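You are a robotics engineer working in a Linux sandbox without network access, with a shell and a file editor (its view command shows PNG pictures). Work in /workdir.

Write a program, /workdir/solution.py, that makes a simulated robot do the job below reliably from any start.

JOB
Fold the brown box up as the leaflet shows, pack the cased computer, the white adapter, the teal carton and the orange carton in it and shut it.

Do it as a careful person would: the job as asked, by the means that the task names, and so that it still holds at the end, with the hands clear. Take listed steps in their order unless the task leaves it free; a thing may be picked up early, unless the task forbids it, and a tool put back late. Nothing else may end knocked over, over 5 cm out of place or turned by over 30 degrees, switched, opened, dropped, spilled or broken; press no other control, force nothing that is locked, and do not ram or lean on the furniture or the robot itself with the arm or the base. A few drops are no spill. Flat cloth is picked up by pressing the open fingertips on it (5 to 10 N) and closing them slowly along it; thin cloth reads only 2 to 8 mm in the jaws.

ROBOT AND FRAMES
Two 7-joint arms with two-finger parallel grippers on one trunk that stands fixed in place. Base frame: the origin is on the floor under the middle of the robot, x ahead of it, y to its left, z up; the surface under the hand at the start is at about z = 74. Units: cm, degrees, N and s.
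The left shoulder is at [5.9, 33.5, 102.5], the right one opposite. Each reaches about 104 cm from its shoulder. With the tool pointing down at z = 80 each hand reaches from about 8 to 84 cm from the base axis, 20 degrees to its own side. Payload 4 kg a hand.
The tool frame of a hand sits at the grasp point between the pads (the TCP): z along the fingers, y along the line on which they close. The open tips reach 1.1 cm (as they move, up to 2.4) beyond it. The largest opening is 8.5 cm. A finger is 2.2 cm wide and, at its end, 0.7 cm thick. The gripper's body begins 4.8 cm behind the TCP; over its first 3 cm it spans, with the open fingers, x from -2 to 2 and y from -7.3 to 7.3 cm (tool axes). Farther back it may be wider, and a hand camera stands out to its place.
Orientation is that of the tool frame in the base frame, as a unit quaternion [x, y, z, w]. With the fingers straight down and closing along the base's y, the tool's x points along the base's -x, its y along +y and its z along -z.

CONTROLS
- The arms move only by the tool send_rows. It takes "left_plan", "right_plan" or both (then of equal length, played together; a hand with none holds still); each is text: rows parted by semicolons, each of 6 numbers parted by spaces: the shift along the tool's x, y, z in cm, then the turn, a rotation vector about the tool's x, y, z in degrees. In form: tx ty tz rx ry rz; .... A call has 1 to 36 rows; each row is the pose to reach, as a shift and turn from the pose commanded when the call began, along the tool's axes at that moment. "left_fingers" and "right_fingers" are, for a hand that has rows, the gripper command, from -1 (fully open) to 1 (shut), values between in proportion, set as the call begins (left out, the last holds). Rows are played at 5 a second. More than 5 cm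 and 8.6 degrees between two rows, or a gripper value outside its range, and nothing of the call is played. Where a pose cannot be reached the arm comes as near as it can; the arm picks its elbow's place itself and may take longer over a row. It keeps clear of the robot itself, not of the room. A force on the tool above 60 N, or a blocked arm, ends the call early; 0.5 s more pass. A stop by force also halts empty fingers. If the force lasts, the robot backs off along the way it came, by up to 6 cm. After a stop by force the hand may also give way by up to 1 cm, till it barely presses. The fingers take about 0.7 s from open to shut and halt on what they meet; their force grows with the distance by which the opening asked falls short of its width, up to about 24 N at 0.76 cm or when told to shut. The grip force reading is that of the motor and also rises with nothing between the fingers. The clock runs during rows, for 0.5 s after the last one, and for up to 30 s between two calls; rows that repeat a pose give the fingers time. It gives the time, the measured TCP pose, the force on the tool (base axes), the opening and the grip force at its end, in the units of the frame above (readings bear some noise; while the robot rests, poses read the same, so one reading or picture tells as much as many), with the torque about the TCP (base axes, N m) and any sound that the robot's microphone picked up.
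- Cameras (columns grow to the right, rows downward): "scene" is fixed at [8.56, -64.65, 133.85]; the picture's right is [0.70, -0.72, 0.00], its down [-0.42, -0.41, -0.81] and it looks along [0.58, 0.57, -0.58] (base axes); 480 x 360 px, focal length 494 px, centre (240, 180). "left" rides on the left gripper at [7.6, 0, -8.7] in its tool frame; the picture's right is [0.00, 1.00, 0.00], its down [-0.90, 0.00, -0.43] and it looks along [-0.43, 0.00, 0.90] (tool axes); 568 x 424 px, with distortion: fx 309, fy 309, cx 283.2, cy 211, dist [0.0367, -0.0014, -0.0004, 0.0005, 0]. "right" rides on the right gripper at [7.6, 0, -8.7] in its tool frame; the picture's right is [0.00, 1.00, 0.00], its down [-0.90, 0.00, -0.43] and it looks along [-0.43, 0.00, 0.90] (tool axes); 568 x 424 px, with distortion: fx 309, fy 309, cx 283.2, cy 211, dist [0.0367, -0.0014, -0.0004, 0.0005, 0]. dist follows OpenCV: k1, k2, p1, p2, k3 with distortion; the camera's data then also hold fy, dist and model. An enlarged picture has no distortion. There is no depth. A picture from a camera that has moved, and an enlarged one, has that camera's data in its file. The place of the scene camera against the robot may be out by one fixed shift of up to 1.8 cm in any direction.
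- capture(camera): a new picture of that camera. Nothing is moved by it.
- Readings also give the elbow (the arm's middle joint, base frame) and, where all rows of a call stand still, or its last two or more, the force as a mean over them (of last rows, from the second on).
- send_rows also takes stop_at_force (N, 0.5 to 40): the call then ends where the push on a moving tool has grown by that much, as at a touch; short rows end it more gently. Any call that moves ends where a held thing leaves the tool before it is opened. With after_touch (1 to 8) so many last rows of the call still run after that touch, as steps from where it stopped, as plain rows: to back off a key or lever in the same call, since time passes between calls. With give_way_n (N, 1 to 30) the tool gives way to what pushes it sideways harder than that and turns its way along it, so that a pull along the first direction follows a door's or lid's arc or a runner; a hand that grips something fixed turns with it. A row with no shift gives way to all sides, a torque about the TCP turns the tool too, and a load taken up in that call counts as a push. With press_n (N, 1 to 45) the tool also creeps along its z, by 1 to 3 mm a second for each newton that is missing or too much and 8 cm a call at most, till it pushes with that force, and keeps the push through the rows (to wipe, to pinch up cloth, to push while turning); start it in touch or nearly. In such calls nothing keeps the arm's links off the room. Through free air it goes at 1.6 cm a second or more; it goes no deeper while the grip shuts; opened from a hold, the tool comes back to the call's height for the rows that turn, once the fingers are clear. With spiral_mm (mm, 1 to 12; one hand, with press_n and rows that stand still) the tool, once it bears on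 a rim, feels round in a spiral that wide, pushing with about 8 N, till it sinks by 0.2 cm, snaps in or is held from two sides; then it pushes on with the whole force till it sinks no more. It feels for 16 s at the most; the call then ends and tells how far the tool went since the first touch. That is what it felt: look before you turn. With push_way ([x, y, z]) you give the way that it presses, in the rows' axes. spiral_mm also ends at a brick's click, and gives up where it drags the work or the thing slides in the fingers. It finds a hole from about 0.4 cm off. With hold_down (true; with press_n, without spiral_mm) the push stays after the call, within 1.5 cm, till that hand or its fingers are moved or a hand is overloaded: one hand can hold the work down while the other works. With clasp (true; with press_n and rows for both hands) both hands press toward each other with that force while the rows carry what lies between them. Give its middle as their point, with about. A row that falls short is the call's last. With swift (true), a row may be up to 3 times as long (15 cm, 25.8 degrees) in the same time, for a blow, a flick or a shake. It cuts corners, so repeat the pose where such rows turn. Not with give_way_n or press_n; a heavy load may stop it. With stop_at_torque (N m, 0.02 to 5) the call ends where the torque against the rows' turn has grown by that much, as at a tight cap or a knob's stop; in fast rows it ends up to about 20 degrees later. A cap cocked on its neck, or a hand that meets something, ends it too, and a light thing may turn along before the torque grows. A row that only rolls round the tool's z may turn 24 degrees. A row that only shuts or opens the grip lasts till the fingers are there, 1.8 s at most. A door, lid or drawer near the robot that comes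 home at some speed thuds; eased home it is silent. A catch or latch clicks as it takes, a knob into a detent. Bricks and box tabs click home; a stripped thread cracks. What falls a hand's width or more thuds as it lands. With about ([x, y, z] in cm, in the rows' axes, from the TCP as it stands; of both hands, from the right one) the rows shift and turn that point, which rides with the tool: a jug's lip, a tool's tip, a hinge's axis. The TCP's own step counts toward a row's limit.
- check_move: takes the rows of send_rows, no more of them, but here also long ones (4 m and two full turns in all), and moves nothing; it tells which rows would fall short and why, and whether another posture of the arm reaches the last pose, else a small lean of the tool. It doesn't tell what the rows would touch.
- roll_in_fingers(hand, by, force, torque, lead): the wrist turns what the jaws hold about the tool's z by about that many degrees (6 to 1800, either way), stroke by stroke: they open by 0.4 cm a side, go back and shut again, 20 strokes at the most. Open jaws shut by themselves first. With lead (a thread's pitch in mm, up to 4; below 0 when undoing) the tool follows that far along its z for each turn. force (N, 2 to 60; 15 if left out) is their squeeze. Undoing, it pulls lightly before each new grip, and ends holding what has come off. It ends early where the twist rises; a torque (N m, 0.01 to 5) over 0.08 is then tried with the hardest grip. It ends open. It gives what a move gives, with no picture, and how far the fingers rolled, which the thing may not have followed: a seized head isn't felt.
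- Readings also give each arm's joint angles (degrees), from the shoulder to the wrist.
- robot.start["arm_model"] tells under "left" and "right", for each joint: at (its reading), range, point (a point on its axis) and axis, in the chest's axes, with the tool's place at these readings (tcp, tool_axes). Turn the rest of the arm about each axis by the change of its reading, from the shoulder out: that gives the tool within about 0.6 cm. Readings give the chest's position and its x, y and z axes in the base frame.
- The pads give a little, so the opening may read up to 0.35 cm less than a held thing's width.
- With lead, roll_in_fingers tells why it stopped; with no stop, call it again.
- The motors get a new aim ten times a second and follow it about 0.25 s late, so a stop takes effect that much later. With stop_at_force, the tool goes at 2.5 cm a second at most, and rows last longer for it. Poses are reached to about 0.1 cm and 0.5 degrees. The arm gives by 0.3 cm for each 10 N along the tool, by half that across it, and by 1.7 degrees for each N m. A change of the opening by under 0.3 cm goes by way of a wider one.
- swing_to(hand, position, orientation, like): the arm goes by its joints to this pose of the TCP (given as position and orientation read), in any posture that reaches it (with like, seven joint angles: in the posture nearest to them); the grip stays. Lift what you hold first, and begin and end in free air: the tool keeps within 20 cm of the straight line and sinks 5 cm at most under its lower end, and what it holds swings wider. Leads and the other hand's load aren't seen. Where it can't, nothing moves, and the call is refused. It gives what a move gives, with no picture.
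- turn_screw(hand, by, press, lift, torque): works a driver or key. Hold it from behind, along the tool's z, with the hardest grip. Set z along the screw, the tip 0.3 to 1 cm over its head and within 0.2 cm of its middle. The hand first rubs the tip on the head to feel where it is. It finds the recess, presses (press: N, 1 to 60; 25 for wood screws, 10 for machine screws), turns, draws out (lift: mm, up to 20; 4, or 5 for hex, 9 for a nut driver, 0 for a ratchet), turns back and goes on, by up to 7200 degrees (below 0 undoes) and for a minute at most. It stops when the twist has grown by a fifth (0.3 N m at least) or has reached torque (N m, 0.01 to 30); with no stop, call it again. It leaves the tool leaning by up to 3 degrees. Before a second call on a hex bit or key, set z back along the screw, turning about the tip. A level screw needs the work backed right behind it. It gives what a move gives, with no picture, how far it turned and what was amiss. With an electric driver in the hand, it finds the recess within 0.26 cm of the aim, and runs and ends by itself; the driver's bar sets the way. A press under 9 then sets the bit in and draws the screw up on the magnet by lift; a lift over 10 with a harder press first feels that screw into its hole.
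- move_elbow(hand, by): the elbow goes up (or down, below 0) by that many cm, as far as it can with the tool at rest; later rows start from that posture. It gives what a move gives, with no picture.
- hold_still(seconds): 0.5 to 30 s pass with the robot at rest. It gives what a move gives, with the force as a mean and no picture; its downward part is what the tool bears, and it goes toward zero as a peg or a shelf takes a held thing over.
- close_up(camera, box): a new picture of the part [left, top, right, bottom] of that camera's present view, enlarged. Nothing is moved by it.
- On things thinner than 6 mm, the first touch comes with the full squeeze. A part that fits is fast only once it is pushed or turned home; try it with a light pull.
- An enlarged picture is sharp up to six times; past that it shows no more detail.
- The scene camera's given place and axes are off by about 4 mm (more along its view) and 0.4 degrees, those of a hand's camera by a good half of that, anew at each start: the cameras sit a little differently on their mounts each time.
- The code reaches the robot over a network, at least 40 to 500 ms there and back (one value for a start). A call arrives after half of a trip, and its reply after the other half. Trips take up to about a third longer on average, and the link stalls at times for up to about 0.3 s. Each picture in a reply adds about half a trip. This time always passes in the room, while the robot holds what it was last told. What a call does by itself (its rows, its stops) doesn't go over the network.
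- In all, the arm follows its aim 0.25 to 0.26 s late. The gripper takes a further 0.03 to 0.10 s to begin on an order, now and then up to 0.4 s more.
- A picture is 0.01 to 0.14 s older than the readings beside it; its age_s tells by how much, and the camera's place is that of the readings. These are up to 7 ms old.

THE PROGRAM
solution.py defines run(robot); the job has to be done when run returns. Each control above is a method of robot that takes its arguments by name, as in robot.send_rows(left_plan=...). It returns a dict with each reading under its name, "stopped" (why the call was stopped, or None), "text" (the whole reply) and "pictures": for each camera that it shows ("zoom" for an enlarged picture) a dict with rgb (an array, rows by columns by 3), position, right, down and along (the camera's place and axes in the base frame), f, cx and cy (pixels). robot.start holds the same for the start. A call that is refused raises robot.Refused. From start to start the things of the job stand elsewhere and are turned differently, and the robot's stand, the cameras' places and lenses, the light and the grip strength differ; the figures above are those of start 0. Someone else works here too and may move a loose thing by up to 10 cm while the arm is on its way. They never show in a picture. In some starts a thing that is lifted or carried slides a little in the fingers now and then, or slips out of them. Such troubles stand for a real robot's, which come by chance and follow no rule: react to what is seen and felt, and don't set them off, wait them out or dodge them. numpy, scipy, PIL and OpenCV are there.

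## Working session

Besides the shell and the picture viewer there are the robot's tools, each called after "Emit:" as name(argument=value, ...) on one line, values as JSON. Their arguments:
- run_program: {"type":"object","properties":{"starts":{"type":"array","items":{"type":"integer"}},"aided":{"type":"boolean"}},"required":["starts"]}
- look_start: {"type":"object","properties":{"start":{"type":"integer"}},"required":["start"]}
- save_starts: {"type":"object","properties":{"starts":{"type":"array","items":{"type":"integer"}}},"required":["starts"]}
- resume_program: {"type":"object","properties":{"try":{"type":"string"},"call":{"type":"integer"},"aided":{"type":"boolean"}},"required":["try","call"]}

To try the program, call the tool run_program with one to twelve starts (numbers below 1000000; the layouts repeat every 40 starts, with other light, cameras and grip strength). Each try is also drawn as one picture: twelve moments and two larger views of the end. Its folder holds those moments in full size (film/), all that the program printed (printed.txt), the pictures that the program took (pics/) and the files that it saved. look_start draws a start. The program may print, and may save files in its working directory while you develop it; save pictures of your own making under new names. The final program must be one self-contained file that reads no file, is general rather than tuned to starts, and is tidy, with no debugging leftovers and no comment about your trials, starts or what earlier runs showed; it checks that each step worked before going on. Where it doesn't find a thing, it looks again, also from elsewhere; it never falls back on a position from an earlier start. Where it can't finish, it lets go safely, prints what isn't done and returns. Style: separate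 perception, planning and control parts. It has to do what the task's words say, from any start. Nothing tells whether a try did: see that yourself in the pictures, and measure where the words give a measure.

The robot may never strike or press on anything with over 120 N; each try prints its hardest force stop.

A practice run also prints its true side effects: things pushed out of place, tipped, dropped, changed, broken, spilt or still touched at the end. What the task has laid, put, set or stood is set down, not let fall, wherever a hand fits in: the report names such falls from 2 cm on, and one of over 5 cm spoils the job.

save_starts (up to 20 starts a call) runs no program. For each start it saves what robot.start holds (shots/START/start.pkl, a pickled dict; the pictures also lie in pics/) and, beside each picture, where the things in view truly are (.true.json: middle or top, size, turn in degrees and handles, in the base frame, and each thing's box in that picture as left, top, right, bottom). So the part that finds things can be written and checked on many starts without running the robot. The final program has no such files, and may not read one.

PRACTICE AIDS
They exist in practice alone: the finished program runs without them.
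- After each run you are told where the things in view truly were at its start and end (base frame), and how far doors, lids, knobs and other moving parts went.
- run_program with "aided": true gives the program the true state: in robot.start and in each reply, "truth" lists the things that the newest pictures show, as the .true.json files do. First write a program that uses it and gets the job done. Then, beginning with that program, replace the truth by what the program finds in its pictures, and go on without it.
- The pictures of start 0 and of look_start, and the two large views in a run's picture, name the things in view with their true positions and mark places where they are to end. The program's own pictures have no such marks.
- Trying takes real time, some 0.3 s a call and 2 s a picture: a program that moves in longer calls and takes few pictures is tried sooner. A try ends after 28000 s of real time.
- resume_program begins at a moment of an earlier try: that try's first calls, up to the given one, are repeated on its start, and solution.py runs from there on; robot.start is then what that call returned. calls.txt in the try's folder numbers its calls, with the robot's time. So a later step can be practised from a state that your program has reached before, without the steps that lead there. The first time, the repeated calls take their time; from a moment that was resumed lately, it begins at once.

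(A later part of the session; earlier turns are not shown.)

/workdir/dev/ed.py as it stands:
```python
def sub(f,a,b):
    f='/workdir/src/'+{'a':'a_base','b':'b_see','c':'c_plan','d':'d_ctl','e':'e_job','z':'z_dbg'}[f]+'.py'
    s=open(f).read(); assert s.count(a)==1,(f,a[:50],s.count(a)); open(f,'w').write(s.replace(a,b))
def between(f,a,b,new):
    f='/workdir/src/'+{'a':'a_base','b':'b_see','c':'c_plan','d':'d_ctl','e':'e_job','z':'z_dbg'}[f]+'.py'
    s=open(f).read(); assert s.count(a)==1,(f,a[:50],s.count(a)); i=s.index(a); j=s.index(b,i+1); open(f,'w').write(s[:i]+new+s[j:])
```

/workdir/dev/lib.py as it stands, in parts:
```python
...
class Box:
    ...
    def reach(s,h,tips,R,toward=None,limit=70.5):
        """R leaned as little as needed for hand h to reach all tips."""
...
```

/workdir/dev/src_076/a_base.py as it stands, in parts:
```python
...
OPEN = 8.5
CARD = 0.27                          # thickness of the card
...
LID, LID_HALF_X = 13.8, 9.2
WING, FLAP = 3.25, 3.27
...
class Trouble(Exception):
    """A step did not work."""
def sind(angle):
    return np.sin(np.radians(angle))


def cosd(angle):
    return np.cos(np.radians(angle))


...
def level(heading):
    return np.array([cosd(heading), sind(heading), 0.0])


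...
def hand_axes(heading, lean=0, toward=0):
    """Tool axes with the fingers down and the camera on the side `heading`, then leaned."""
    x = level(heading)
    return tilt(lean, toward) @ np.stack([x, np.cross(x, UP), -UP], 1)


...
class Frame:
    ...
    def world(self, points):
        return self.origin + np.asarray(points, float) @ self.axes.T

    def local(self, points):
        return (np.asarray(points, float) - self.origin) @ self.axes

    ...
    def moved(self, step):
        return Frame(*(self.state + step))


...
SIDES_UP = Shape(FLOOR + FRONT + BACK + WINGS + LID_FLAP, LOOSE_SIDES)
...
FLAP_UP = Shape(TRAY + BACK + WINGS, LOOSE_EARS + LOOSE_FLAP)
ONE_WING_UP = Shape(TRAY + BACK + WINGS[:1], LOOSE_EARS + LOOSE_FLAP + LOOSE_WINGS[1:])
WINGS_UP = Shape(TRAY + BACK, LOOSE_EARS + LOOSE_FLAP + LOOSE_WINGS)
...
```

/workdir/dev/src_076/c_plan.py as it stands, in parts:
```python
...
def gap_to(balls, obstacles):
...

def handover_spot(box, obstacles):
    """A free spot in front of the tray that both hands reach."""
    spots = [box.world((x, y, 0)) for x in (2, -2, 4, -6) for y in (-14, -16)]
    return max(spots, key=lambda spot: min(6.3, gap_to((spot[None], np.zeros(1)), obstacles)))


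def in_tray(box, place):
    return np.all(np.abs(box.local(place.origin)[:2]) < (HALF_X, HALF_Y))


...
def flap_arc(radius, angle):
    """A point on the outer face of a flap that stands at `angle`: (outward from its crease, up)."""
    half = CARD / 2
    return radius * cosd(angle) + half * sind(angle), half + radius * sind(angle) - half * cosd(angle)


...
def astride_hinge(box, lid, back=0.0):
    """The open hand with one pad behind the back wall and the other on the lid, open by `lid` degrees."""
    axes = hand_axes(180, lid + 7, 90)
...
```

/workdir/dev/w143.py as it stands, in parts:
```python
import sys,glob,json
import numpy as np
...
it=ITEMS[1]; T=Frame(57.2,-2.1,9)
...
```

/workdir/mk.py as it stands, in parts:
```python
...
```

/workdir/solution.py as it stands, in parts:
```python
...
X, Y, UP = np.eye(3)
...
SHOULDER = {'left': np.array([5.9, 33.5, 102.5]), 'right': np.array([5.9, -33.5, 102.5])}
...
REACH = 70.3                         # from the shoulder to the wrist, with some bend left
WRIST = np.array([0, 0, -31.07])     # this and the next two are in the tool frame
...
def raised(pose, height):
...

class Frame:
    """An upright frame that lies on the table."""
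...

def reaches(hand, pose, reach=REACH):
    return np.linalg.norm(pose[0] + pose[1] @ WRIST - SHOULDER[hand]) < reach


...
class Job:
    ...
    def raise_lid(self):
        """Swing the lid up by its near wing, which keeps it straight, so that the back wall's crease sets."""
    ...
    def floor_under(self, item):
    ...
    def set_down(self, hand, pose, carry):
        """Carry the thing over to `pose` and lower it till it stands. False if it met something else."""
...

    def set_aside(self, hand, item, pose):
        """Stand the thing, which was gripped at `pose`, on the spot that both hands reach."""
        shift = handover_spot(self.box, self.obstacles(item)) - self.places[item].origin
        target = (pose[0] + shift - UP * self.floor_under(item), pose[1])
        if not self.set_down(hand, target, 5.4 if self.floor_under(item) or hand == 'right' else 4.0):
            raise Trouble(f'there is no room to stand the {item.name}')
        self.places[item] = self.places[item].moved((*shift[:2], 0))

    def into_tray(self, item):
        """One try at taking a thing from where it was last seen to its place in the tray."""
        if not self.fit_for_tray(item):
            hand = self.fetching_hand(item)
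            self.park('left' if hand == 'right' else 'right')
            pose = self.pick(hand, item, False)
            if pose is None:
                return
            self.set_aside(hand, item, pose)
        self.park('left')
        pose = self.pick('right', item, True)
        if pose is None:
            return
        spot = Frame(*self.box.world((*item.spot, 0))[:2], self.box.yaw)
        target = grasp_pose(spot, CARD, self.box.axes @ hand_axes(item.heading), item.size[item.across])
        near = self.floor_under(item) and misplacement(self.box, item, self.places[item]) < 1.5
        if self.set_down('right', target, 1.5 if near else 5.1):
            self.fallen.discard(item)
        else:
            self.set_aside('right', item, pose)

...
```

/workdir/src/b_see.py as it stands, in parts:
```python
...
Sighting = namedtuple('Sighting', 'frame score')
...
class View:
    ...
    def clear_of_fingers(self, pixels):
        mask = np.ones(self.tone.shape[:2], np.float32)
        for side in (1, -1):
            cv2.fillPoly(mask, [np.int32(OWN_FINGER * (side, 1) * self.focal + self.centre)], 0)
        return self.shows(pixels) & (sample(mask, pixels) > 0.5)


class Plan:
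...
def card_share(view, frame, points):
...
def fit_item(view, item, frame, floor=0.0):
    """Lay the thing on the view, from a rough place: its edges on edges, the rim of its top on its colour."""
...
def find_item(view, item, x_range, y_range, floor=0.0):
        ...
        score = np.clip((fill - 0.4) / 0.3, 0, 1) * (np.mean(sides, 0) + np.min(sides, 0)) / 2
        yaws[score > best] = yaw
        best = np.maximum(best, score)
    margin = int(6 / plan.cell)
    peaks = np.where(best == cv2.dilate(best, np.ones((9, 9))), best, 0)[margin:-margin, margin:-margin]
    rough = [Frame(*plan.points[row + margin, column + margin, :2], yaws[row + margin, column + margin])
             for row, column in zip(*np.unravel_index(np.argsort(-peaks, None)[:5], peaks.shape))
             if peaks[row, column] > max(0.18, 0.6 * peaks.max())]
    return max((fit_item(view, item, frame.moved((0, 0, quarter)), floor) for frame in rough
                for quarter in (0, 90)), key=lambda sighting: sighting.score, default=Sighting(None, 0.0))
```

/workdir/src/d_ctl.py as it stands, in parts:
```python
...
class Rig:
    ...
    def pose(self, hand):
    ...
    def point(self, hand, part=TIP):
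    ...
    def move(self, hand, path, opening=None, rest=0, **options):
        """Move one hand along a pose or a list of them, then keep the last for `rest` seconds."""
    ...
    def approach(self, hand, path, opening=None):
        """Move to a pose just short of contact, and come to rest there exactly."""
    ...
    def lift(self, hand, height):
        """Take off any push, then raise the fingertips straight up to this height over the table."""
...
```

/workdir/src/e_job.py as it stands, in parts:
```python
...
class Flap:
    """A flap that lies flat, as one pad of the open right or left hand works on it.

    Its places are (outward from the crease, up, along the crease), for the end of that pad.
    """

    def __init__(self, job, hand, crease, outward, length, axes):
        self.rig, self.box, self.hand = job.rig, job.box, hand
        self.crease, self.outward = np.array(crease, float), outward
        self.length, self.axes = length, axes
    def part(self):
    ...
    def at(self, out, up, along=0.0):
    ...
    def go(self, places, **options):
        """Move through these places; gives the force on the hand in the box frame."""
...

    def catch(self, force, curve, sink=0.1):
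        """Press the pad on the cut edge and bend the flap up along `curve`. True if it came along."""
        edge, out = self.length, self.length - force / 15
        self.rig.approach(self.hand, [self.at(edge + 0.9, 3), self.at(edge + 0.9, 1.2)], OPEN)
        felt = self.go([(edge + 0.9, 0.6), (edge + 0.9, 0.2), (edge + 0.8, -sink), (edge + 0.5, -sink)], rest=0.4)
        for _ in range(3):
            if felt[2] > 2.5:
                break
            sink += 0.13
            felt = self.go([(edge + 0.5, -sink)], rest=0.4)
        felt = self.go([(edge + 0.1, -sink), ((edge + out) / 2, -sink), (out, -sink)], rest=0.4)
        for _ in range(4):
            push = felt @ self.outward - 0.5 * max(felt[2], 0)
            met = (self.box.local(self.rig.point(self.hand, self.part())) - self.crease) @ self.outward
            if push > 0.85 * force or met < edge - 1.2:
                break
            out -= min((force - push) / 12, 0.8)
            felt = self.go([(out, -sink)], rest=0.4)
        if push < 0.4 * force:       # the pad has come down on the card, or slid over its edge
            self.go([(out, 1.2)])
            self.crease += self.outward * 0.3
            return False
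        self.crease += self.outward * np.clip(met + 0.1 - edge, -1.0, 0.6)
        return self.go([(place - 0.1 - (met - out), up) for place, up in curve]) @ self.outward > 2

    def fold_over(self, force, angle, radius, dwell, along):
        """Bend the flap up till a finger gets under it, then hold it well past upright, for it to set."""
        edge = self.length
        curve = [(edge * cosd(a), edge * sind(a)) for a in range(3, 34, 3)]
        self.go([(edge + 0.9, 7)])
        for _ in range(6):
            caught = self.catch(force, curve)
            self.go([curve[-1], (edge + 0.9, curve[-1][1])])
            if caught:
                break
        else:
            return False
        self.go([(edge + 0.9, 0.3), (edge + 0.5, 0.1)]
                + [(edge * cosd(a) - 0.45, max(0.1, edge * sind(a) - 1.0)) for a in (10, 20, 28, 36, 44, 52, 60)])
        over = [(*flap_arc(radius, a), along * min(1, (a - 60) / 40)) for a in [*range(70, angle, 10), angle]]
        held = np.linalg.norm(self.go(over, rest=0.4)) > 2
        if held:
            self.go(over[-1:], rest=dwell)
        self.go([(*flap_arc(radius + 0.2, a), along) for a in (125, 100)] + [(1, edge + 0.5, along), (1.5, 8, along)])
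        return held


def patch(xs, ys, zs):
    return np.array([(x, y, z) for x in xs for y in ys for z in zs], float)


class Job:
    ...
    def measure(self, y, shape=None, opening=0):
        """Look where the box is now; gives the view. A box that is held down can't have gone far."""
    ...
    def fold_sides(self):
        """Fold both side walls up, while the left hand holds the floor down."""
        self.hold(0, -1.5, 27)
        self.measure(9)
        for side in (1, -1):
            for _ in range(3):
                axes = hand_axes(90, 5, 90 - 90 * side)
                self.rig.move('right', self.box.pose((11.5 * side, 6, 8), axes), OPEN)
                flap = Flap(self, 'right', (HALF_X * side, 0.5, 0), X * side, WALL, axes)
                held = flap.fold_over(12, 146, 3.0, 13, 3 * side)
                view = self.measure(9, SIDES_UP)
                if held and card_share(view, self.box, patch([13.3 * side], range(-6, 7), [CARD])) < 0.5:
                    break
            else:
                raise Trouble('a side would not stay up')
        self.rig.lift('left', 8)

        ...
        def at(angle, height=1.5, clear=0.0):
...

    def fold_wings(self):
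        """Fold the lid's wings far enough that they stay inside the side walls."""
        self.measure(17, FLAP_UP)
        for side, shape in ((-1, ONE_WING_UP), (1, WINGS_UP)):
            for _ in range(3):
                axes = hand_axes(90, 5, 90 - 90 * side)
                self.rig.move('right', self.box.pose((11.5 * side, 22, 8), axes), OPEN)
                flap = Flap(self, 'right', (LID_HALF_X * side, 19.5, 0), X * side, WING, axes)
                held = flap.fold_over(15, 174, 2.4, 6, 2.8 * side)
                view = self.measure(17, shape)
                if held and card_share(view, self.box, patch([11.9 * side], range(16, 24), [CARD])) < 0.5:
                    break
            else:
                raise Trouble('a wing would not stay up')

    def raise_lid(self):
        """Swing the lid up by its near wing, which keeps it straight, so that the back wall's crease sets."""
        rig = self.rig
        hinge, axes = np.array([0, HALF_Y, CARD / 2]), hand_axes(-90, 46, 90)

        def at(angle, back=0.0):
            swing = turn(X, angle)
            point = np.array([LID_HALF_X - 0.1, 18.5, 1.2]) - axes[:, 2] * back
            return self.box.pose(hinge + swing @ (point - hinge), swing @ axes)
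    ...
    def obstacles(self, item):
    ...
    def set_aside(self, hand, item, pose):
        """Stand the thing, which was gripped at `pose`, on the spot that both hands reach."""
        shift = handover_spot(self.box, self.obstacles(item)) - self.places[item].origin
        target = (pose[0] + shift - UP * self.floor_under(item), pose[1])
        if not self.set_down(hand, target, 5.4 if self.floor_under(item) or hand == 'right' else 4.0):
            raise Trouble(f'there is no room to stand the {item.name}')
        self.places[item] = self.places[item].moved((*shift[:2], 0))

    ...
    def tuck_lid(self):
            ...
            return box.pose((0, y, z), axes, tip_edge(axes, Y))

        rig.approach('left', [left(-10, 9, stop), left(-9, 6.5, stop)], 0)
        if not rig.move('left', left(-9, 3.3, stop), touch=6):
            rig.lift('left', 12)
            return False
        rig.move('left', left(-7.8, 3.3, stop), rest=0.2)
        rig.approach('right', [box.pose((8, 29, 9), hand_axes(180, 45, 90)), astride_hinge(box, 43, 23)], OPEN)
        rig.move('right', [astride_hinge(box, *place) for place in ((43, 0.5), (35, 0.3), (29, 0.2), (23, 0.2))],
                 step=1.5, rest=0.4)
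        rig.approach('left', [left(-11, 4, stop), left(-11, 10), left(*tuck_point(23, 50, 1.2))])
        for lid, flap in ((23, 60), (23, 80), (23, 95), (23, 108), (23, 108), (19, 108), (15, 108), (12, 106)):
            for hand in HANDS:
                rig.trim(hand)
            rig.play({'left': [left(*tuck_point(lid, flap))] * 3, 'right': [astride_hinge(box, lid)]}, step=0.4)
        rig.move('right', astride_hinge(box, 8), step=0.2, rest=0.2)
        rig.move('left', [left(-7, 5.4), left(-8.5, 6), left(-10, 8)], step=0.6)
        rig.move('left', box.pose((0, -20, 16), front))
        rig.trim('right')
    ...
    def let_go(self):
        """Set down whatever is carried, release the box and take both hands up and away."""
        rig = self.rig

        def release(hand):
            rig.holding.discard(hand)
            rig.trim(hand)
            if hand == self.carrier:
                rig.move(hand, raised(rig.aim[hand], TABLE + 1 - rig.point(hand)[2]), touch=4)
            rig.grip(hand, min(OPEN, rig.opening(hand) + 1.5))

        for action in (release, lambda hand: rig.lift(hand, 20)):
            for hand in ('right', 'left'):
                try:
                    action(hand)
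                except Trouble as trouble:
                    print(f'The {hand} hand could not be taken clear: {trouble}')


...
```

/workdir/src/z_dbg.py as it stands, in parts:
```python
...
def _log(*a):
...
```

```bash
cd /workdir; python3 - <<'EOF'
import glob,re,collections
c=collections.Counter()
for r in sorted(glob.glob('runs/06[0-8]_*/trace.txt')):
    L=open(r).read().split('\n')
    for i,l in enumerate(L):
        m=re.search(r' ([LR]W)(1[2-9]\d)',l)
        if 'fold_wings.fold_over' in l and m and not re.search(r' [LR][WS]1[2-9]\d',L[i-1]):
            F=[int(x) for x in re.search(r'F\[([^\]]*)\]',L[i+1]).group(1).split()]; c[(F[0]*(1 if m.group(1)=='RW' else -1),F[2])]+=1
print(sorted(c.items()))
exec(open('dev/ed.py').read())
between('e','    def fold_over(self','\n\ndef patch(','''    def bend_up(self, force):
        """Bend the flap up far enough that a finger gets under it."""
        edge = self.length
        curve = [(edge * cosd(a), edge * sind(a)) for a in range(3, 34, 3)]
        for _ in range(6):
            caught = self.catch(force, curve)
            self.go([curve[-1], (edge + 0.9, curve[-1][1])])
            if caught:
                return True
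        return False

    def find_foot(self):
        """Feel where the crease of a flap that already stands up is."""
        self.rig.approach(self.hand, [self.at(self.length + 0.9, 0.3), self.at(2, 0.3)], OPEN)
        if not self.rig.move(self.hand, self.at(-2.5, 0.3), step=0.15, touch=7):
            self.crease += self.outward * (self.pad_place() - CARD / 2)

    def fold_over(self, angle, radius, dwell, along):
        """Hold the flap well past upright, for its crease to set; gives the force that it pushes back with."""
        edge = self.length
        self.go([(edge + 0.9, 0.3), (edge + 0.5, 0.1)]
                + [(edge * cosd(a) - 0.45, max(0.1, edge * sind(a) - 1.0)) for a in (10, 20, 28, 36, 44, 52, 60)])
        over = [(*flap_arc(radius, a), along * min(1, (a - 60) / 40)) for a in [*range(70, angle, 10), angle]]
        push = self.go(over, rest=0.4)
        if np.linalg.norm(push) > 2:
            push = self.go(over[-1:], rest=dwell)
        self.go([(*flap_arc(radius + 0.2, a), along) for a in (125, 100)] + [(1, edge + 0.5, along), (1.5, 8, along)])
        return push

    def fold(self, flat, force, *over):
        """Fold a flap that lies flat, or once more one that stands; gives its push, as `fold_over` does."""
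        self.go([(self.length + 0.9, 7)])
        if not flat:
            self.find_foot()
        elif not self.bend_up(force):
            return np.zeros(3)
        return self.fold_over(*over)
''')
sub('e','''    def catch(self, force''','''    def pad_place(self):
        """How far outward from the crease the pad really is."""
        return (self.box.local(self.rig.point(self.hand, self.part())) - self.crease) @ self.outward

    def catch(self, force''')
sub('e','''            met = (self.box.local(self.rig.point(self.hand, self.part())) - self.crease) @ self.outward
''','''            met = self.pad_place()
''')
sub('e','''    """A flap that lies flat, as one pad''','''    """A flap of the blank, as one pad''')
sub('e','''        for side in (1, -1):
            for _ in range(3):
                axes = hand_axes(90, 5, 90 - 90 * side)
''','''        for side in (1, -1):
            flat = True
            for _ in range(3):
                axes = hand_axes(90, 5, 90 - 90 * side)
''')
sub('e','''                held = flap.fold_over(12, 146, 3.0, 13, 3 * side)
                view = self.measure(9, SIDES_UP)
                if held and card_share(view, self.box, patch([13.3 * side], range(-6, 7), [CARD])) < 0.5:
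                    break
''','''                push = flap.fold(flat, 12, 146, 3.0, 13, 3 * side)
                view = self.measure(9, SIDES_UP)
                flat = card_share(view, self.box, patch([13.3 * side], range(-6, 7), [CARD])) > 0.5
                if np.linalg.norm(push) > 2 and not flat:
                    break
''')
between('e','    def fold_wings(self):','    def raise_lid','''    def fold_wings(self):
        """Fold the lid's wings far enough that they stay inside the side walls.

        A wing that was pressed right over pushes upward; one that pushes outward is folded again.
        """
        self.measure(17, FLAP_UP)
        for side, shape in ((-1, ONE_WING_UP), (1, WINGS_UP)):
            flat = True
            for attempt in range(4):
                axes = hand_axes(90, 5, 90 - 90 * side)
                self.rig.move('right', self.box.pose((11.5 * side, 22, 8), axes), OPEN)
                flap = Flap(self, 'right', (LID_HALF_X * side, 19.5, 0), X * side, WING, axes)
                push = flap.fold(flat, 15, 174, 2.4, 6, 2.8 * side)
                view = self.measure(17, shape)
                flat = card_share(view, self.box, patch([11.9 * side], range(16, 24), [CARD])) > 0.5
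                if not flat and push[2] > 2 and (push @ flap.outward < 2.6 or attempt >= 2):
                    break
            else:
                raise Trouble('a wing would not stay up')

''')
sub('b','''    return max((fit_item(view, item, frame.moved((0, 0, quarter)), floor) for frame in rough
                for quarter in (0, 90)), key=lambda sighting: sighting.score, default=Sighting(None, 0.0))''','''
    def best_fit(frames):
        return max((fit_item(view, item, frame, floor) for frame in frames),
                   key=lambda sighting: sighting.score, default=Sighting(None, 0.0))

    seen = best_fit(frame.moved((0, 0, quarter)) for frame in rough for quarter in (0, 90))
    if seen.score < 0.25:
        return seen
    # An edge behind the thing, such as the table's, may have been taken for one of its own.
    beside = best_fit(seen.frame.moved(1.5 * level(seen.frame.yaw + way)) for way in (0, 90, 180, 270))
    return beside if beside.score > seen.score + 0.02 else seen''')
between('c','def handover_spot(','\n\ndef in_tray','''def handover_spot(box, mat, obstacles):
    """A free spot in front of the tray that both hands reach, away from the table's edge."""
    spots = [box.world((x, y, 0)) for x in (2, -2, 4, -6) for y in (-14, -16)]
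    return max(spots, key=lambda spot: min(6.3, gap_to((spot[None], np.zeros(1)), obstacles),
                                           5 + (spot[0] - mat.near) / 5))
''')
sub('e','handover_spot(self.box, self.obstacles(item))','handover_spot(self.box, self.mat, self.obstacles(item))')
sub('e','''        rig.move('right', [astride_hinge(box, *place) for place in ((43, 0.5), (35, 0.3), (29, 0.2), (23, 0.2))],
                 step=1.5, rest=0.4)
''','''        rig.move('right', [astride_hinge(box, *place) for place in ((43, 0.5), (35, 0.3), (29, 0.2), (23, 0.2))],
                 step=1.5, rest=0.4)
''')
sub('e','''        for action in (release, lambda hand: rig.lift(hand, 20)):''','''        def rise(hand):
            with suppress(FellShort):
                rig.lift(hand, 24)

        for action in (release, rise):''')
EOF
cat /tmp/reg_before.txt; grep -n "def find_item" -A45 src/b_see.py | tail -24; python3 mk.py final && python3 dev/w143.py | cut -c1-60
```

```text
[((0, 4), 1), ((1, 4), 56), ((1, 5), 16), ((4, 6), 1)]
311-            slope = np.where(seen, slope / (slope + 0.1), 0.15)
312-            strip = block(0.2, -0.7 * half[1 - axis], 0.7 * half[1 - axis]) + X * half[axis]
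313-            for sign in (1, -1):
314-                side = plan.stencil([strip * sign], yaw + 90 * axis, 6)
315-                sides.append(correlate(slope, side / side.sum()))
316-        score = np.clip((fill - 0.4) / 0.3, 0, 1) * (np.mean(sides, 0) + np.min(sides, 0)) / 2
317-        yaws[score > best] = yaw
318-        best = np.maximum(best, score)
319-    margin = int(6 / plan.cell)
320-    peaks = np.where(best == cv2.dilate(best, np.ones((9, 9))), best, 0)[margin:-margin, margin:-margin]
321-    rough = [Frame(*plan.points[row + margin, column + margin, :2], yaws[row + margin, column + margin])
322-             for row, column in zip(*np.unravel_index(np.argsort(-peaks, None)[:5], peaks.shape))
323-             if peaks[row, column] > max(0.18, 0.6 * peaks.max())]
324-
325-    def best_fit(frames):
326-        return max((fit_item(view, item, frame, floor) for frame in frames),
327-                   key=lambda sighting: sighting.score, default=Sighting(None, 0.0))
328-
329-    seen = best_fit(frame.moved((0, 0, quarter)) for frame in rough for quarter in (0, 90))
330-    if seen.score < 0.25:
331-        return seen
332-    # An edge behind the thing, such as the table's, may have been taken for one of its own.
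333-    beside = best_fit(seen.frame.moved(1.5 * level(seen.frame.yaw + way)) for way in (0, 90, 180, 270))
334-    return beside if beside.score > seen.score + 0.02 else seen
1710 lines
410 h 18.8 found 0.61 [ 0.   0.4 -0.2] fit at truth 0.61 [ 0
412 h 15.3 found 0.65 [ 0.1  0.4 -0.6] fit at truth 0.65 [ 0
414 h 15.3 found 0.6 [ 0.1  0.4 -1.4] fit at truth 0.6 [ 0.1
427 h 18.7 found 0.61 [ 0.1  0.4 -1.4] fit at truth 0.61 [ 0
429 h 15.4 found 0.65 [ 0.1  0.4 -1. ] fit at truth 0.65 [ 0
431 h 15.3 found 0.59 [ 0.1  0.4 -0.6] fit at truth 0.59 [ 0
445 h 18.7 found 0.6 [ 0.   0.4 -0.6] fit at truth 0.6 [ 0. 
447 h 15.4 found 0.65 [ 0.1  0.4 -0.6] fit at truth 0.65 [ 0
449 h 15.3 found 0.59 [ 0.1  0.4 -1. ] fit at truth 0.59 [ 0
462 h 19.0 found 0.6 [ 0.   0.4 -0.6] fit at truth 0.59 [ 0.
476 h 18.8 found 0.64 [ 0.   0.4 -0.2] fit at truth 0.64 [ 0
478 h 15.4 found 0.66 [ 0.1  0.4 -1. ] fit at truth 0.66 [ 0
480 h 15.2 found 0.58 [ 0.   0.4 -0.2] fit at truth 0.58 [0.
```

```bash
cd /workdir; python3 - <<'EOF'
exec(open('dev/ed.py').read())
sub('c','''def reaches(hand, pose, reach=REACH):
    return np.linalg.norm(pose[0] + pose[1] @ WRIST - SHOULDER[hand]) < reach
''','''def stretch(hand, pose):
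    return np.linalg.norm(pose[0] + pose[1] @ WRIST - SHOULDER[hand])


def reaches(hand, pose, reach=REACH):
    return stretch(hand, pose) < reach
''')
between('c','def handover_spot(','\n\ndef in_tray','''def handover_pose(hand, pose, place, floor, box, mat, obstacles):
    """The pose that stands a thing, gripped at `pose`, on a free spot in front of the tray; and that spot."""
    def pose_at(spot):
        return pose[0] + spot - place.origin - UP * floor, pose[1]

    def merit(spot):
        room = min(6.3, gap_to((spot[None], np.zeros(1)), obstacles), 5 + (spot[0] - mat.near) / 5)
        return room - 0.3 * max(0, stretch(hand, raised(pose_at(spot), 4)) - REACH)

    spot = max((box.world((x, y, 0)) for x in (2, -2, 4, -6) for y in (-14, -16)), key=merit)
    return pose_at(spot), Frame(*spot[:2], place.yaw)
''')
between('e','    def set_aside(','    def into_tray','''    def set_aside(self, hand, item, pose):
        """Stand the thing, which was gripped at `pose`, on a spot that both hands reach."""
        floor = self.floor_under(item)
        target, place = handover_pose(hand, pose, self.places[item], floor, self.box, self.mat, self.obstacles(item))
        if not self.set_down(hand, target, 5.4 if floor or hand == 'right' else 4.0):
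            raise Trouble(f'there is no room to stand the {item.name}')
        self.places[item] = place

''')
EOF
python3 mk.py dev; python3 - <<'EOF'
s=open('/workdir/solution.py').read()
s+='''
def run(robot):
    job=Job(robot); rig=job.rig
    job.box=Frame(53.9,-6.9,180); rig.holding.add('left'); job.pin=(0,15,0); job.shape=ONE_WING_UP
    side,shape=1,WINGS_UP
    axes = hand_axes(90, 5, 0)
    flap = Flap(job, 'right', (LID_HALF_X, 19.5, 0), X, WING, axes)
    push=flap.fold_over(174,2.4,6,2.8); _log('push',push)
    for attempt in range(2):
        job.measure(17, shape)
        rig.move('right', job.box.pose((11.5 * side, 22, 8), axes), OPEN)
        flap = Flap(job, 'right', (LID_HALF_X * side, 19.5, 0), X * side, WING, axes)
        push = flap.fold(False, 15, 174, 2.4, 6, 2.8 * side); _log('push',push,flap.crease)
    job.measure(17, shape)
    job.raise_lid()
'''
open('/workdir/solution.py','w').write(s)
EOF
cat /tmp/reg_before.txt
```

```text
1811 lines
```

Emit:
resume_program(try="runs/076_start157", call=265, aided=true)

```text
start 157: the program crashed; ended at 605 s after 35 calls; force stops 0; side effects: kit box lid is still touched; picture: runs/079_start157/film.png
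truly, at the start (base frame, cm): brown box middle [51.6, -9.7, 74.1], turned -171.0 degrees; cased computer middle [78.1, 21.1, 75.3], turned 63.0 degrees; brown box inside top [51.6, -9.9, 74.3], turned -171.0 degrees; white adapter middle [51.3, 16.6, 75.2], turned -11.0 degrees; teal carton middle [66.3, 30.5, 75.2], turned -51.0 degrees; orange carton middle [43.3, 18.5, 75.1], turned -65.0 degrees; brown box right side middle [40.0, -11.4, 74.1], turned to 0.0 degrees (shut 90.0, open 0.0); brown box right back ear middle [41.4, -20.7, 74.1], turned to 0.0 degrees (shut 90.0, open 0.0); brown box back wall middle [53.0, -19.1, 74.1], turned to -0.0 degrees (shut 90.0, open 0.0); brown box right front ear middle [38.6, -1.9, 74.1], turned to 0.0 degrees (shut 90.0, open 0.0); brown box front wall middle [50.2, -0.3, 74.1], turned to -0.0 degrees (shut 90.0, open 0.0); brown box wall top middle [49.9, 2.0, 74.1], turned to -0.0 degrees (shut 90.0, open 0.0); brown box inner wall middle [49.5, 4.4, 74.1], turned to 0.0 degrees (shut 90.0, open 0.0); brown box right lid wing middle [43.8, -29.8, 74.1], turned to 0.0 degrees (shut 90.0, open 0.0); brown box lid middle [54.3, -27.9, 74.1], turned to 0.0 degrees (shut 90.0, open 0.0); brown box left side middle [63.2, -8.0, 74.1], turned to 0.0 degrees (shut 90.0, open 0.0)
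truly, at the end (base frame, cm): brown box middle [55.8, -5.1, 76.8], turned -169.0 degrees; cased computer middle [78.1, 21.1, 75.3], turned 63.0 degrees; brown box inside top [55.9, -5.3, 76.9], turned -169.0 degrees; white adapter middle [51.3, 16.6, 75.2], turned -11.0 degrees; teal carton middle [66.3, 30.5, 75.2], turned -51.0 degrees; orange carton middle [43.3, 18.5, 75.1], turned -65.0 degrees; brown box lid middle [59.3, -22.8, 74.1], turned to 6.6 degrees (shut 90.0, open 0.0); brown box back wall middle [57.6, -14.0, 74.4], turned to 10.9 degrees (shut 90.0, open 0.0); brown box right back ear middle [50.1, -14.0, 76.6], turned to 82.6 degrees (shut 90.0, open 0.0); brown box right lid wing middle [48.9, -25.2, 74.5], turned to 12.0 degrees (shut 90.0, open 0.0); brown box lid flap middle [60.8, -30.6, 75.4], turned to 51.1 degrees (shut 90.0, open 0.0); brown box left back ear middle [64.5, -11.1, 76.7], turned to 84.5 degrees (shut 90.0, open 0.0); brown box left lid wing middle [68.2, -21.4, 75.7], turned to 97.7 degrees (shut 90.0, open 0.0); brown box right side middle [46.4, -7.6, 78.8], turned to 88.8 degrees (shut 90.0, open 0.0); brown box left side middle [65.5, -3.8, 78.8], turned to 88.4 degrees (shut 90.0, open 0.0); brown box inner wall middle [54.7, 0.5, 81.0], turned to 98.3 degrees (shut 90.0, open 0.0)
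truly, parts that move: brown box right side turns from 90 (shut) to 0 (open) degrees: 0 at the start, 0 to 128.1 on the way, 88.8 at the end; brown box right back ear turns from 90 (shut) to 0 (open) degrees: 0 at the start, 0 to 147.6 on the way, 82.6 at the end; brown box back wall turns from 90 (shut) to 0 (open) degrees: -0 at the start, -0.8 to 83.7 on the way, 10.9 at the end; brown box right front ear turns from 90 (shut) to 0 (open) degrees: 0 at the start, 0 to 152.5 on the way, 89.5 at the end; brown box front wall turns from 90 (shut) to 0 (open) degrees: -0 at the start, -0 to 91.8 on the way, 89.3 at the end; brown box wall top turns from 90 (shut) to 0 (open) degrees: -0 at the start, -0.2 to 98.6 on the way, 80.5 at the end; brown box inner wall turns from 90 (shut) to 0 (open) degrees: 0 at the start, 0 to 108.4 on the way, 98.3 at the end; brown box right lid wing turns from 90 (shut) to 0 (open) degrees: 0 at the start, 0 to 31.3 on the way, 12 at the end
Traceback (most recent call last):
  File "solution.py", line 1825, in run
    job.raise_lid()
    ~~~~~~~~~~~~~^^
  File "solution.py", line 1802, in _w
    d=dict(n=_D['n'],mat=[float(v) for v in self.mat],box=self.box.state.tolist(),shape=[k for k,v in globals().items() if v is self.shape][0],places={ITEMS.index(i):p.state.tolist() for i,p in self.places.items()},holding=list(self.rig.holding),pin=self.pin,
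                                            ^^^^^^^^
TypeError: 'NoneType' object is not iterable
```

```bash
cd /workdir; r=$(ls runs | tail -1); echo $r; sed 's/|stopped in row \([0-9]*\)[^|]*one\.\?/|STOP\1/; s/^\([0-9]*\) t[0-9]* /\1 /' runs/$r/trace.txt | cut -c1-170 | head -50; cat /tmp/reg_before.txt
```

```text
079_start157
box[54.9,-6.7,76.0]-180t12 comp[78.1,21.1,75.3]63t0 adap[51.3,16.6,75.2]-11t0 teal[66.3,30.5,75.2]-51t0 oran[43.3,18.5,75.1]-65t0 RW10 BW8 LID5 RBE83 LBE85 LW98 LF51 RS89
1 fold_over lhold24 R [6. 19.5 1. ] F[0 1 1] o8.50 
2 fold_over lhold23 R [2.5 22.3 -0.3] F[0 0 0] o8.50 
3 fold_over lhold23 R [6.4 22.3 7.3] F[0 1 0] o8.50 
push [-0.2 -0.2 -0.1]
4 measure.view_box lhold23 R [4.1 16.9 17.9] F[0 0 0] o0.00 
    fit_box NONE
6 measure.view_box lhold24 R [8. 19.8 17.8] F[1 0 0] o0.00 
    fit_box NONE
8 measure.view_box lhold23 R [1.3 18. 18.1] F[-1 0 0] o0.00 
    fit_box NONE
10  lhold24 R [11.5 21.9 8.2] F[-1 0 0] o8.50 
11 fold lhold23 R [9.2 19.5 6.2] F[0 0 0] o8.50 
12 fold.find_foot.approach lhold23 R [7. 19.6 -0.5] F[1 -1 1] o8.50 
13 fold.find_foot lhold2 R [6.9 19.5 -0.6] F[-1 0 -1] o8.50 |stopped in row 5 (right hand): the force on the tool changed by as much as was asked; the commanded pose now 
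14 fold.fold_over lhold1 R [8. 19.6 1.1] F[0 1 0] o8.50 
15 fold.fold_over lhold2 R [4.4 22.3 -0.1] F[0 0 0] o8.50 
16 fold.fold_over lhold3 R [8.3 22.4 7.2] F[0 0 0] o8.50 
push [ 0.   0.1 -0.1] [11.1 19.5  0. ]
17 measure.view_box lhold2 R [4.4 16.9 17.8] F[0 -1 0] o0.00 
    fit_box NONE
19 measure.view_box lhold2 R [8.4 19.9 17.9] F[0 0 0] o0.00 
    fit_box NONE
21 measure.view_box lhold2 R [1.4 18.1 17.8] F[-1 0 0] o0.00 
    fit_box NONE
23  lhold3 R [11.4 22. 7.9] F[0 1 0] o8.50 
24 fold lhold2 R [8.9 19.6 6. ] F[0 0 0] o8.50 
25 fold.find_foot.approach lhold2 R [7. 19.5 -0.6] F[-1 0 0] o8.50 
26 fold.find_foot lhold3 R [2.3 19.5 -0.6] F[3 1 0] o8.50 box[55.8,-5.1,76.8]-169t18 RW13 BW11
27 fold.fold_over lhold2 R [5.9 19.4 1.1] F[0 0 -1] o8.50 
28 fold.fold_over lhold3 R [2.3 22.2 -0.2] F[0 0 0] o8.50 
29 fold.fold_over lhold4 R [6.3 22.1 7.3] F[-1 0 0] o8.50 
push [-0.1 -0.   0.5] [ 9.2 19.5  0. ]
30 measure.view_box lhold3 R [4.2 17. 17.9] F[0 0 0] o0.01 
    fit_box NONE
32 measure.view_box lhold3 R [8.2 20. 18. ] F[0 0 0] o0.01 
    fit_box NONE
34 measure.view_box lhold3 R [1.1 18. 17.9] F[-1 0 0] o0.01 
    fit_box NONE
survey 0 ok 136 [0.56 0.65 0.75] miss 0 [] FP [(0.28, '068_start92:373_left'), (0.27, '060_start34:418_left'), (0.24, '060_start34:465_left')] 0.90s
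survey 1 ok 196 [0.5  0.56 0.76] miss 1 ['066_start81:225_left'] FP [(0.42, '060_start28:288_left'), (0.41, '067_start116:372_left'), (0.38, '060_start36:317_left')] 0.97s
survey 2 ok 259 [0.59 0.64 0.71] miss 0 [] FP [(0.41, '068_start91:009_left'), (0.4, '068_start91:216_left'), (0.38, '068_start91:351_left')] 0.90s
survey 3 ok 315 [0.64 0.65 0.74] miss 0 [] FP [(0.64, '058_start27:214_left'), (0.63, '060_start27:210_left'), (0.63, '055_start27:203_left')] 0.93s
pick 0 ok 221 [0.49 0.59 0.71] miss 0 [] FP [(0.45, '066_start81:245_right')] 0.30s
pick 1 ok 167 [0.52 0.55 0.68] miss 2 ['060_start33:345_right', '067_start116:426_left'] FP [(0.42, '060_start33:345_right'), (0.39, '060_start33:351_right'), (0.36, '060_start33:343_right')] 0.33s
pick 2 ok 188 [0.49 0.59 0.66] miss 0 [] FP [] 0.26s
pick 3 ok 174 [0.65 0.68 0.74] miss 7 ['063_start59:316_right', '063_start74:355_right', '068_start104:474_right'] FP [(0.71, '068_start92:462_left'), (0.7, '068_start97:491_right'), (0.69, '068_start104:499_right')] 0.29s
tray 0 ok 202 [0.61 0.63 0.69] miss 0 [] FP [(0.28, '066_start111:205_right'), (0.25, '068_start97:377_left'), (0.23, '055_start27:197_right')] 0.30s
tray 1 ok 153 [0.61 0.82 0.85] miss 0 [] FP [(0.18, '060_start36:314_right')] 0.20s
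tray 2 ok 98 [0.7  0.73 0.76] miss 0 [] FP [] 0.19s
tray 3 ok 43 [0.71 0.73 0.77] miss 0 [] FP [(0.4, '068_start96:384_right'), (0.4, '068_start94:361_left'), (0.39, '068_start100:342_left')] 0.20s

real	14m59.774s
user	28m33.846s
sys	0m37.679s
```

```bash
cd /workdir && ls && wc -l src/*.py && cat mk.py && cat src/d_ctl.py
```

```text
__pycache__
dev
mk.py
pics
runs
shots
solution.py
src
start0
  178 src/a_base.py
  334 src/b_see.py
  236 src/c_plan.py
  164 src/d_ctl.py
  807 src/e_job.py
   88 src/z_dbg.py
 1807 total
"""mk.py final | mk.py dev [LAST] | mk.py resume RUN FIRST [LAST]"""
import os,sys,glob,py_compile
a=sys.argv[1:]; s=''.join(open(f).read() for f in sorted(glob.glob('/workdir/src/[a-e]_*.py')))
if a[0]!='final':
    res,first,last='','line_up','shut'
    if a[0]=='dev' and a[1:]: last=a[1]
    if a[0]=='resume':
        first=a[2]; last=a[3] if a[3:] else last
        res=[]
        for r in a[1].split(','):
            n,x=open(f'/workdir/runs/{r}/state_{first}.txt').read().split(); print(r,'call',n); res.append(x)
    s+=f'\nRESUME,FIRST,LAST={res!r},{first!r},{last!r}\nSNAP={dict(x.split(":") for x in os.environ.get("SNAP","").split())}\n'+open('/workdir/src/z_dbg.py').read()
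open('/workdir/solution.py','w').write(s); py_compile.compile('/workdir/solution.py',doraise=True); exec(s,{'__name__':'x'}); print(len(s.split('\n')),'lines')


# ======================================================================================
# Control
# ======================================================================================

class Slipped(Trouble):
    """What a hand held has left its fingers."""


class FellShort(Trouble):
    """An arm could not get to a pose."""


class Rig:
    """Moves the hands through poses given in the room, and reads them."""

    def __init__(self, robot):
        self.robot = robot
        self.reply = robot.start
        self.aim = {hand: self.pose(hand) for hand in HANDS}
        self.cameras = {hand: Camera() for hand in HANDS}
        self.holding = set()         # hands that have to keep up their push through other moves
        self.clicks = 0              # how many clicks the microphone has picked up

    def call(self, name, **arguments):
        try:
            reply = getattr(self.robot, name)(**arguments)
        except self.robot.Refused as refusal:
            raise Trouble(f'{name} was refused: {refusal}') from refusal
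        if 'left_position' in reply:
            self.reply = reply
        self.clicks += reply['text'].count('click')
        return reply

    def pose(self, hand):
        return (np.array(self.reply[hand + '_position'], float),
                Rotation.from_quat(self.reply[hand + '_orientation']).as_matrix())

    def point(self, hand, part=TIP):
        position, axes = self.pose(hand)
        return position + axes @ part

    def force(self, hand):
        return np.array(self.reply.get(hand + '_mean force', self.reply[hand + '_ft_force']), float)

    def opening(self, hand):
        return float(np.clip(self.reply[hand + '_opening'], 0, OPEN))

    def trim(self, hand):
        """Count further moves from where the free hand really is, which takes out its standing error."""
        self.aim[hand] = self.pose(hand)

    def look(self, hand):
        return View(self.call('capture', camera=hand)['pictures'][hand], self.cameras[hand])

    def swing(self, hand, pose):
        self.call('swing_to', hand=hand, position=pose[0].tolist(), like=POSTURE[hand],
                  orientation=Rotation.from_matrix(pose[1]).as_quat().tolist())
        self.trim(hand)

    def unwind(self, hand):
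        """High over the table: if the arm has turned its elbow or wrist over, swing it back."""
        joints = self.reply[hand + '_joint angles']
        if abs(joints[0]) > 80 or abs(joints[2]) > 120 or min(joints[1], joints[5]) < -5:
            with suppress(Trouble):
                self.swing(hand, self.aim[hand])

    def rows(self, paths, step):
        """Each hand's path, cut into equally many steps that are short enough to be played."""
        paths = {hand: [within_reach(hand, pose) for pose in path] for hand, path in paths.items()}
        rows = {hand: [self.aim[hand]] for hand in paths}
        for index in range(max(map(len, paths.values()))):
            legs = {hand: (rows[hand][-1], path[min(index, len(path) - 1)]) for hand, path in paths.items()}
            count = max(max(np.linalg.norm(b[0] - a[0]) / step,
                            np.degrees(Rotation.from_matrix(a[1].T @ b[1]).magnitude()) / 8.3)
                        for a, b in legs.values())
            count = max(1, int(np.ceil(count)))
            for hand, (a, b) in legs.items():
                rows[hand] += [blend(a, b, (i + 1) / count) for i in range(count)]
        return [dict(zip(rows, row)) for row in zip(*rows.values())][1:]

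    def plan_text(self, hand, rows):
        position, axes = self.aim[hand]
        steps = [np.r_[(row[hand][0] - position) @ axes,
                       np.degrees(Rotation.from_matrix(axes.T @ row[hand][1]).as_rotvec())] for row in rows]
        return '; '.join(' '.join(f'{value:.3f}' for value in step) for step in steps)

    def play(self, paths, openings=None, step=4.5, touch=None, carrying=False):
        """Run the paths of one or both hands. False if a touch of `touch` newtons ended them."""
        paths = {**{hand: [self.aim[hand]] for hand in self.holding}, **paths}
        rows = self.rows(paths, step)
        for row in rows:
            if gap_between(*[hand_balls(row.get(hand, self.aim[hand]), self.opening(hand)) for hand in HANDS]) < -1:
                raise Trouble('the hands would meet')
        fingers = {hand + '_fingers': 1 - 2 * opening / OPEN for hand, opening in (openings or {}).items()}
        stop = {'stop_at_force': touch} if touch else {}
        for _ in range(12):
            plans = {hand + '_plan': self.plan_text(hand, rows[:36]) for hand in paths}
            reply = self.call('send_rows', **plans, **fingers, **stop)
            fingers = {}             # given again, the same order would take them by way of a wider opening
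            why = reply['stopped'] or ('out of reach' if 'out of reach' in reply['text'] else None)
            if why is None:
                self.aim.update(rows[:36][-1])
                rows = rows[36:]
                if not rows:
                    return True
                continue
            for hand in paths:
                self.trim(hand)
            if touch and 'as was asked' in why:
                return False
            row = min(int(re.search(r'row (\d+)|$', reply['text']).group(1) or 1), len(rows))
            if why == 'out of reach':
                if max(np.linalg.norm(rows[row - 1][hand][0] - self.aim[hand][0]) for hand in paths) > 1:
                    raise FellShort('an arm fell short of a pose')
                if row == len(rows):
                    return True
            elif 'left the tool' not in why:
                raise Trouble(f'a move ended early: {why}')
            elif carrying:
                raise Slipped('a thing slipped out of the fingers')
            else:                    # card that slides off a pad is taken for a lost thing; the move goes on
                row = max(0, row - 2)
            rows = self.rows({hand: [later[hand] for later in rows[row:]] for hand in paths}, step)
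        raise Trouble('a move was stopped again and again')

    def move(self, hand, path, opening=None, rest=0, **options):
        """Move one hand along a pose or a list of them, then keep the last for `rest` seconds."""
        path = path if isinstance(path, list) else [path]
        openings = None if opening is None else {hand: opening}
        return self.play({hand: path + path[-1:] * round(rest * 5)}, openings, **options)

    def approach(self, hand, path, opening=None):
        """Move to a pose just short of contact, and come to rest there exactly."""
        self.move(hand, path, opening, rest=0.4)
        self.trim(hand)

    def grip(self, hand, opening):
        self.move(hand, self.aim[hand], opening, rest=0.4)
        return self.opening(hand)

    def press(self, hand, pose, force):
        """Hold something down with the shut fingertips, which touch it at `pose`."""
        self.approach(hand, [raised(pose, height) for height in (5, 3, 1.6, 1.2)], 0)
        self.move(hand, [raised(pose, height) for height in (0.6, 0.2, -0.1, -0.3, -0.5)], rest=0.4)
        for wanted in (0.65 * force, force, force, force, force):
            felt = self.force(hand)
            if felt[2] > 0.9 * force and np.hypot(*felt[:2]) < 4:
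                break
            position, axes = self.aim[hand]
            give = np.clip((felt - UP * wanted) / (16, 16, 22), -0.9, 0.9)
            self.move(hand, (position + give, axes), rest=0.4)
        self.holding.add(hand)
        if self.force(hand)[2] < 0.6 * force:
            raise Trouble('there is nothing under the fingers to hold down')

    def lift(self, hand, height):
        """Take off any push, then raise the fingertips straight up to this height over the table."""
        self.holding.discard(hand)
        here = self.pose(hand)
        rise = max(0.7, TABLE + height - self.point(hand)[2])
        self.move(hand, [blend(self.aim[hand], here, 0.5), here, raised(here, 0.7), raised(here, rise)], rest=0.2)
        self.trim(hand)
```

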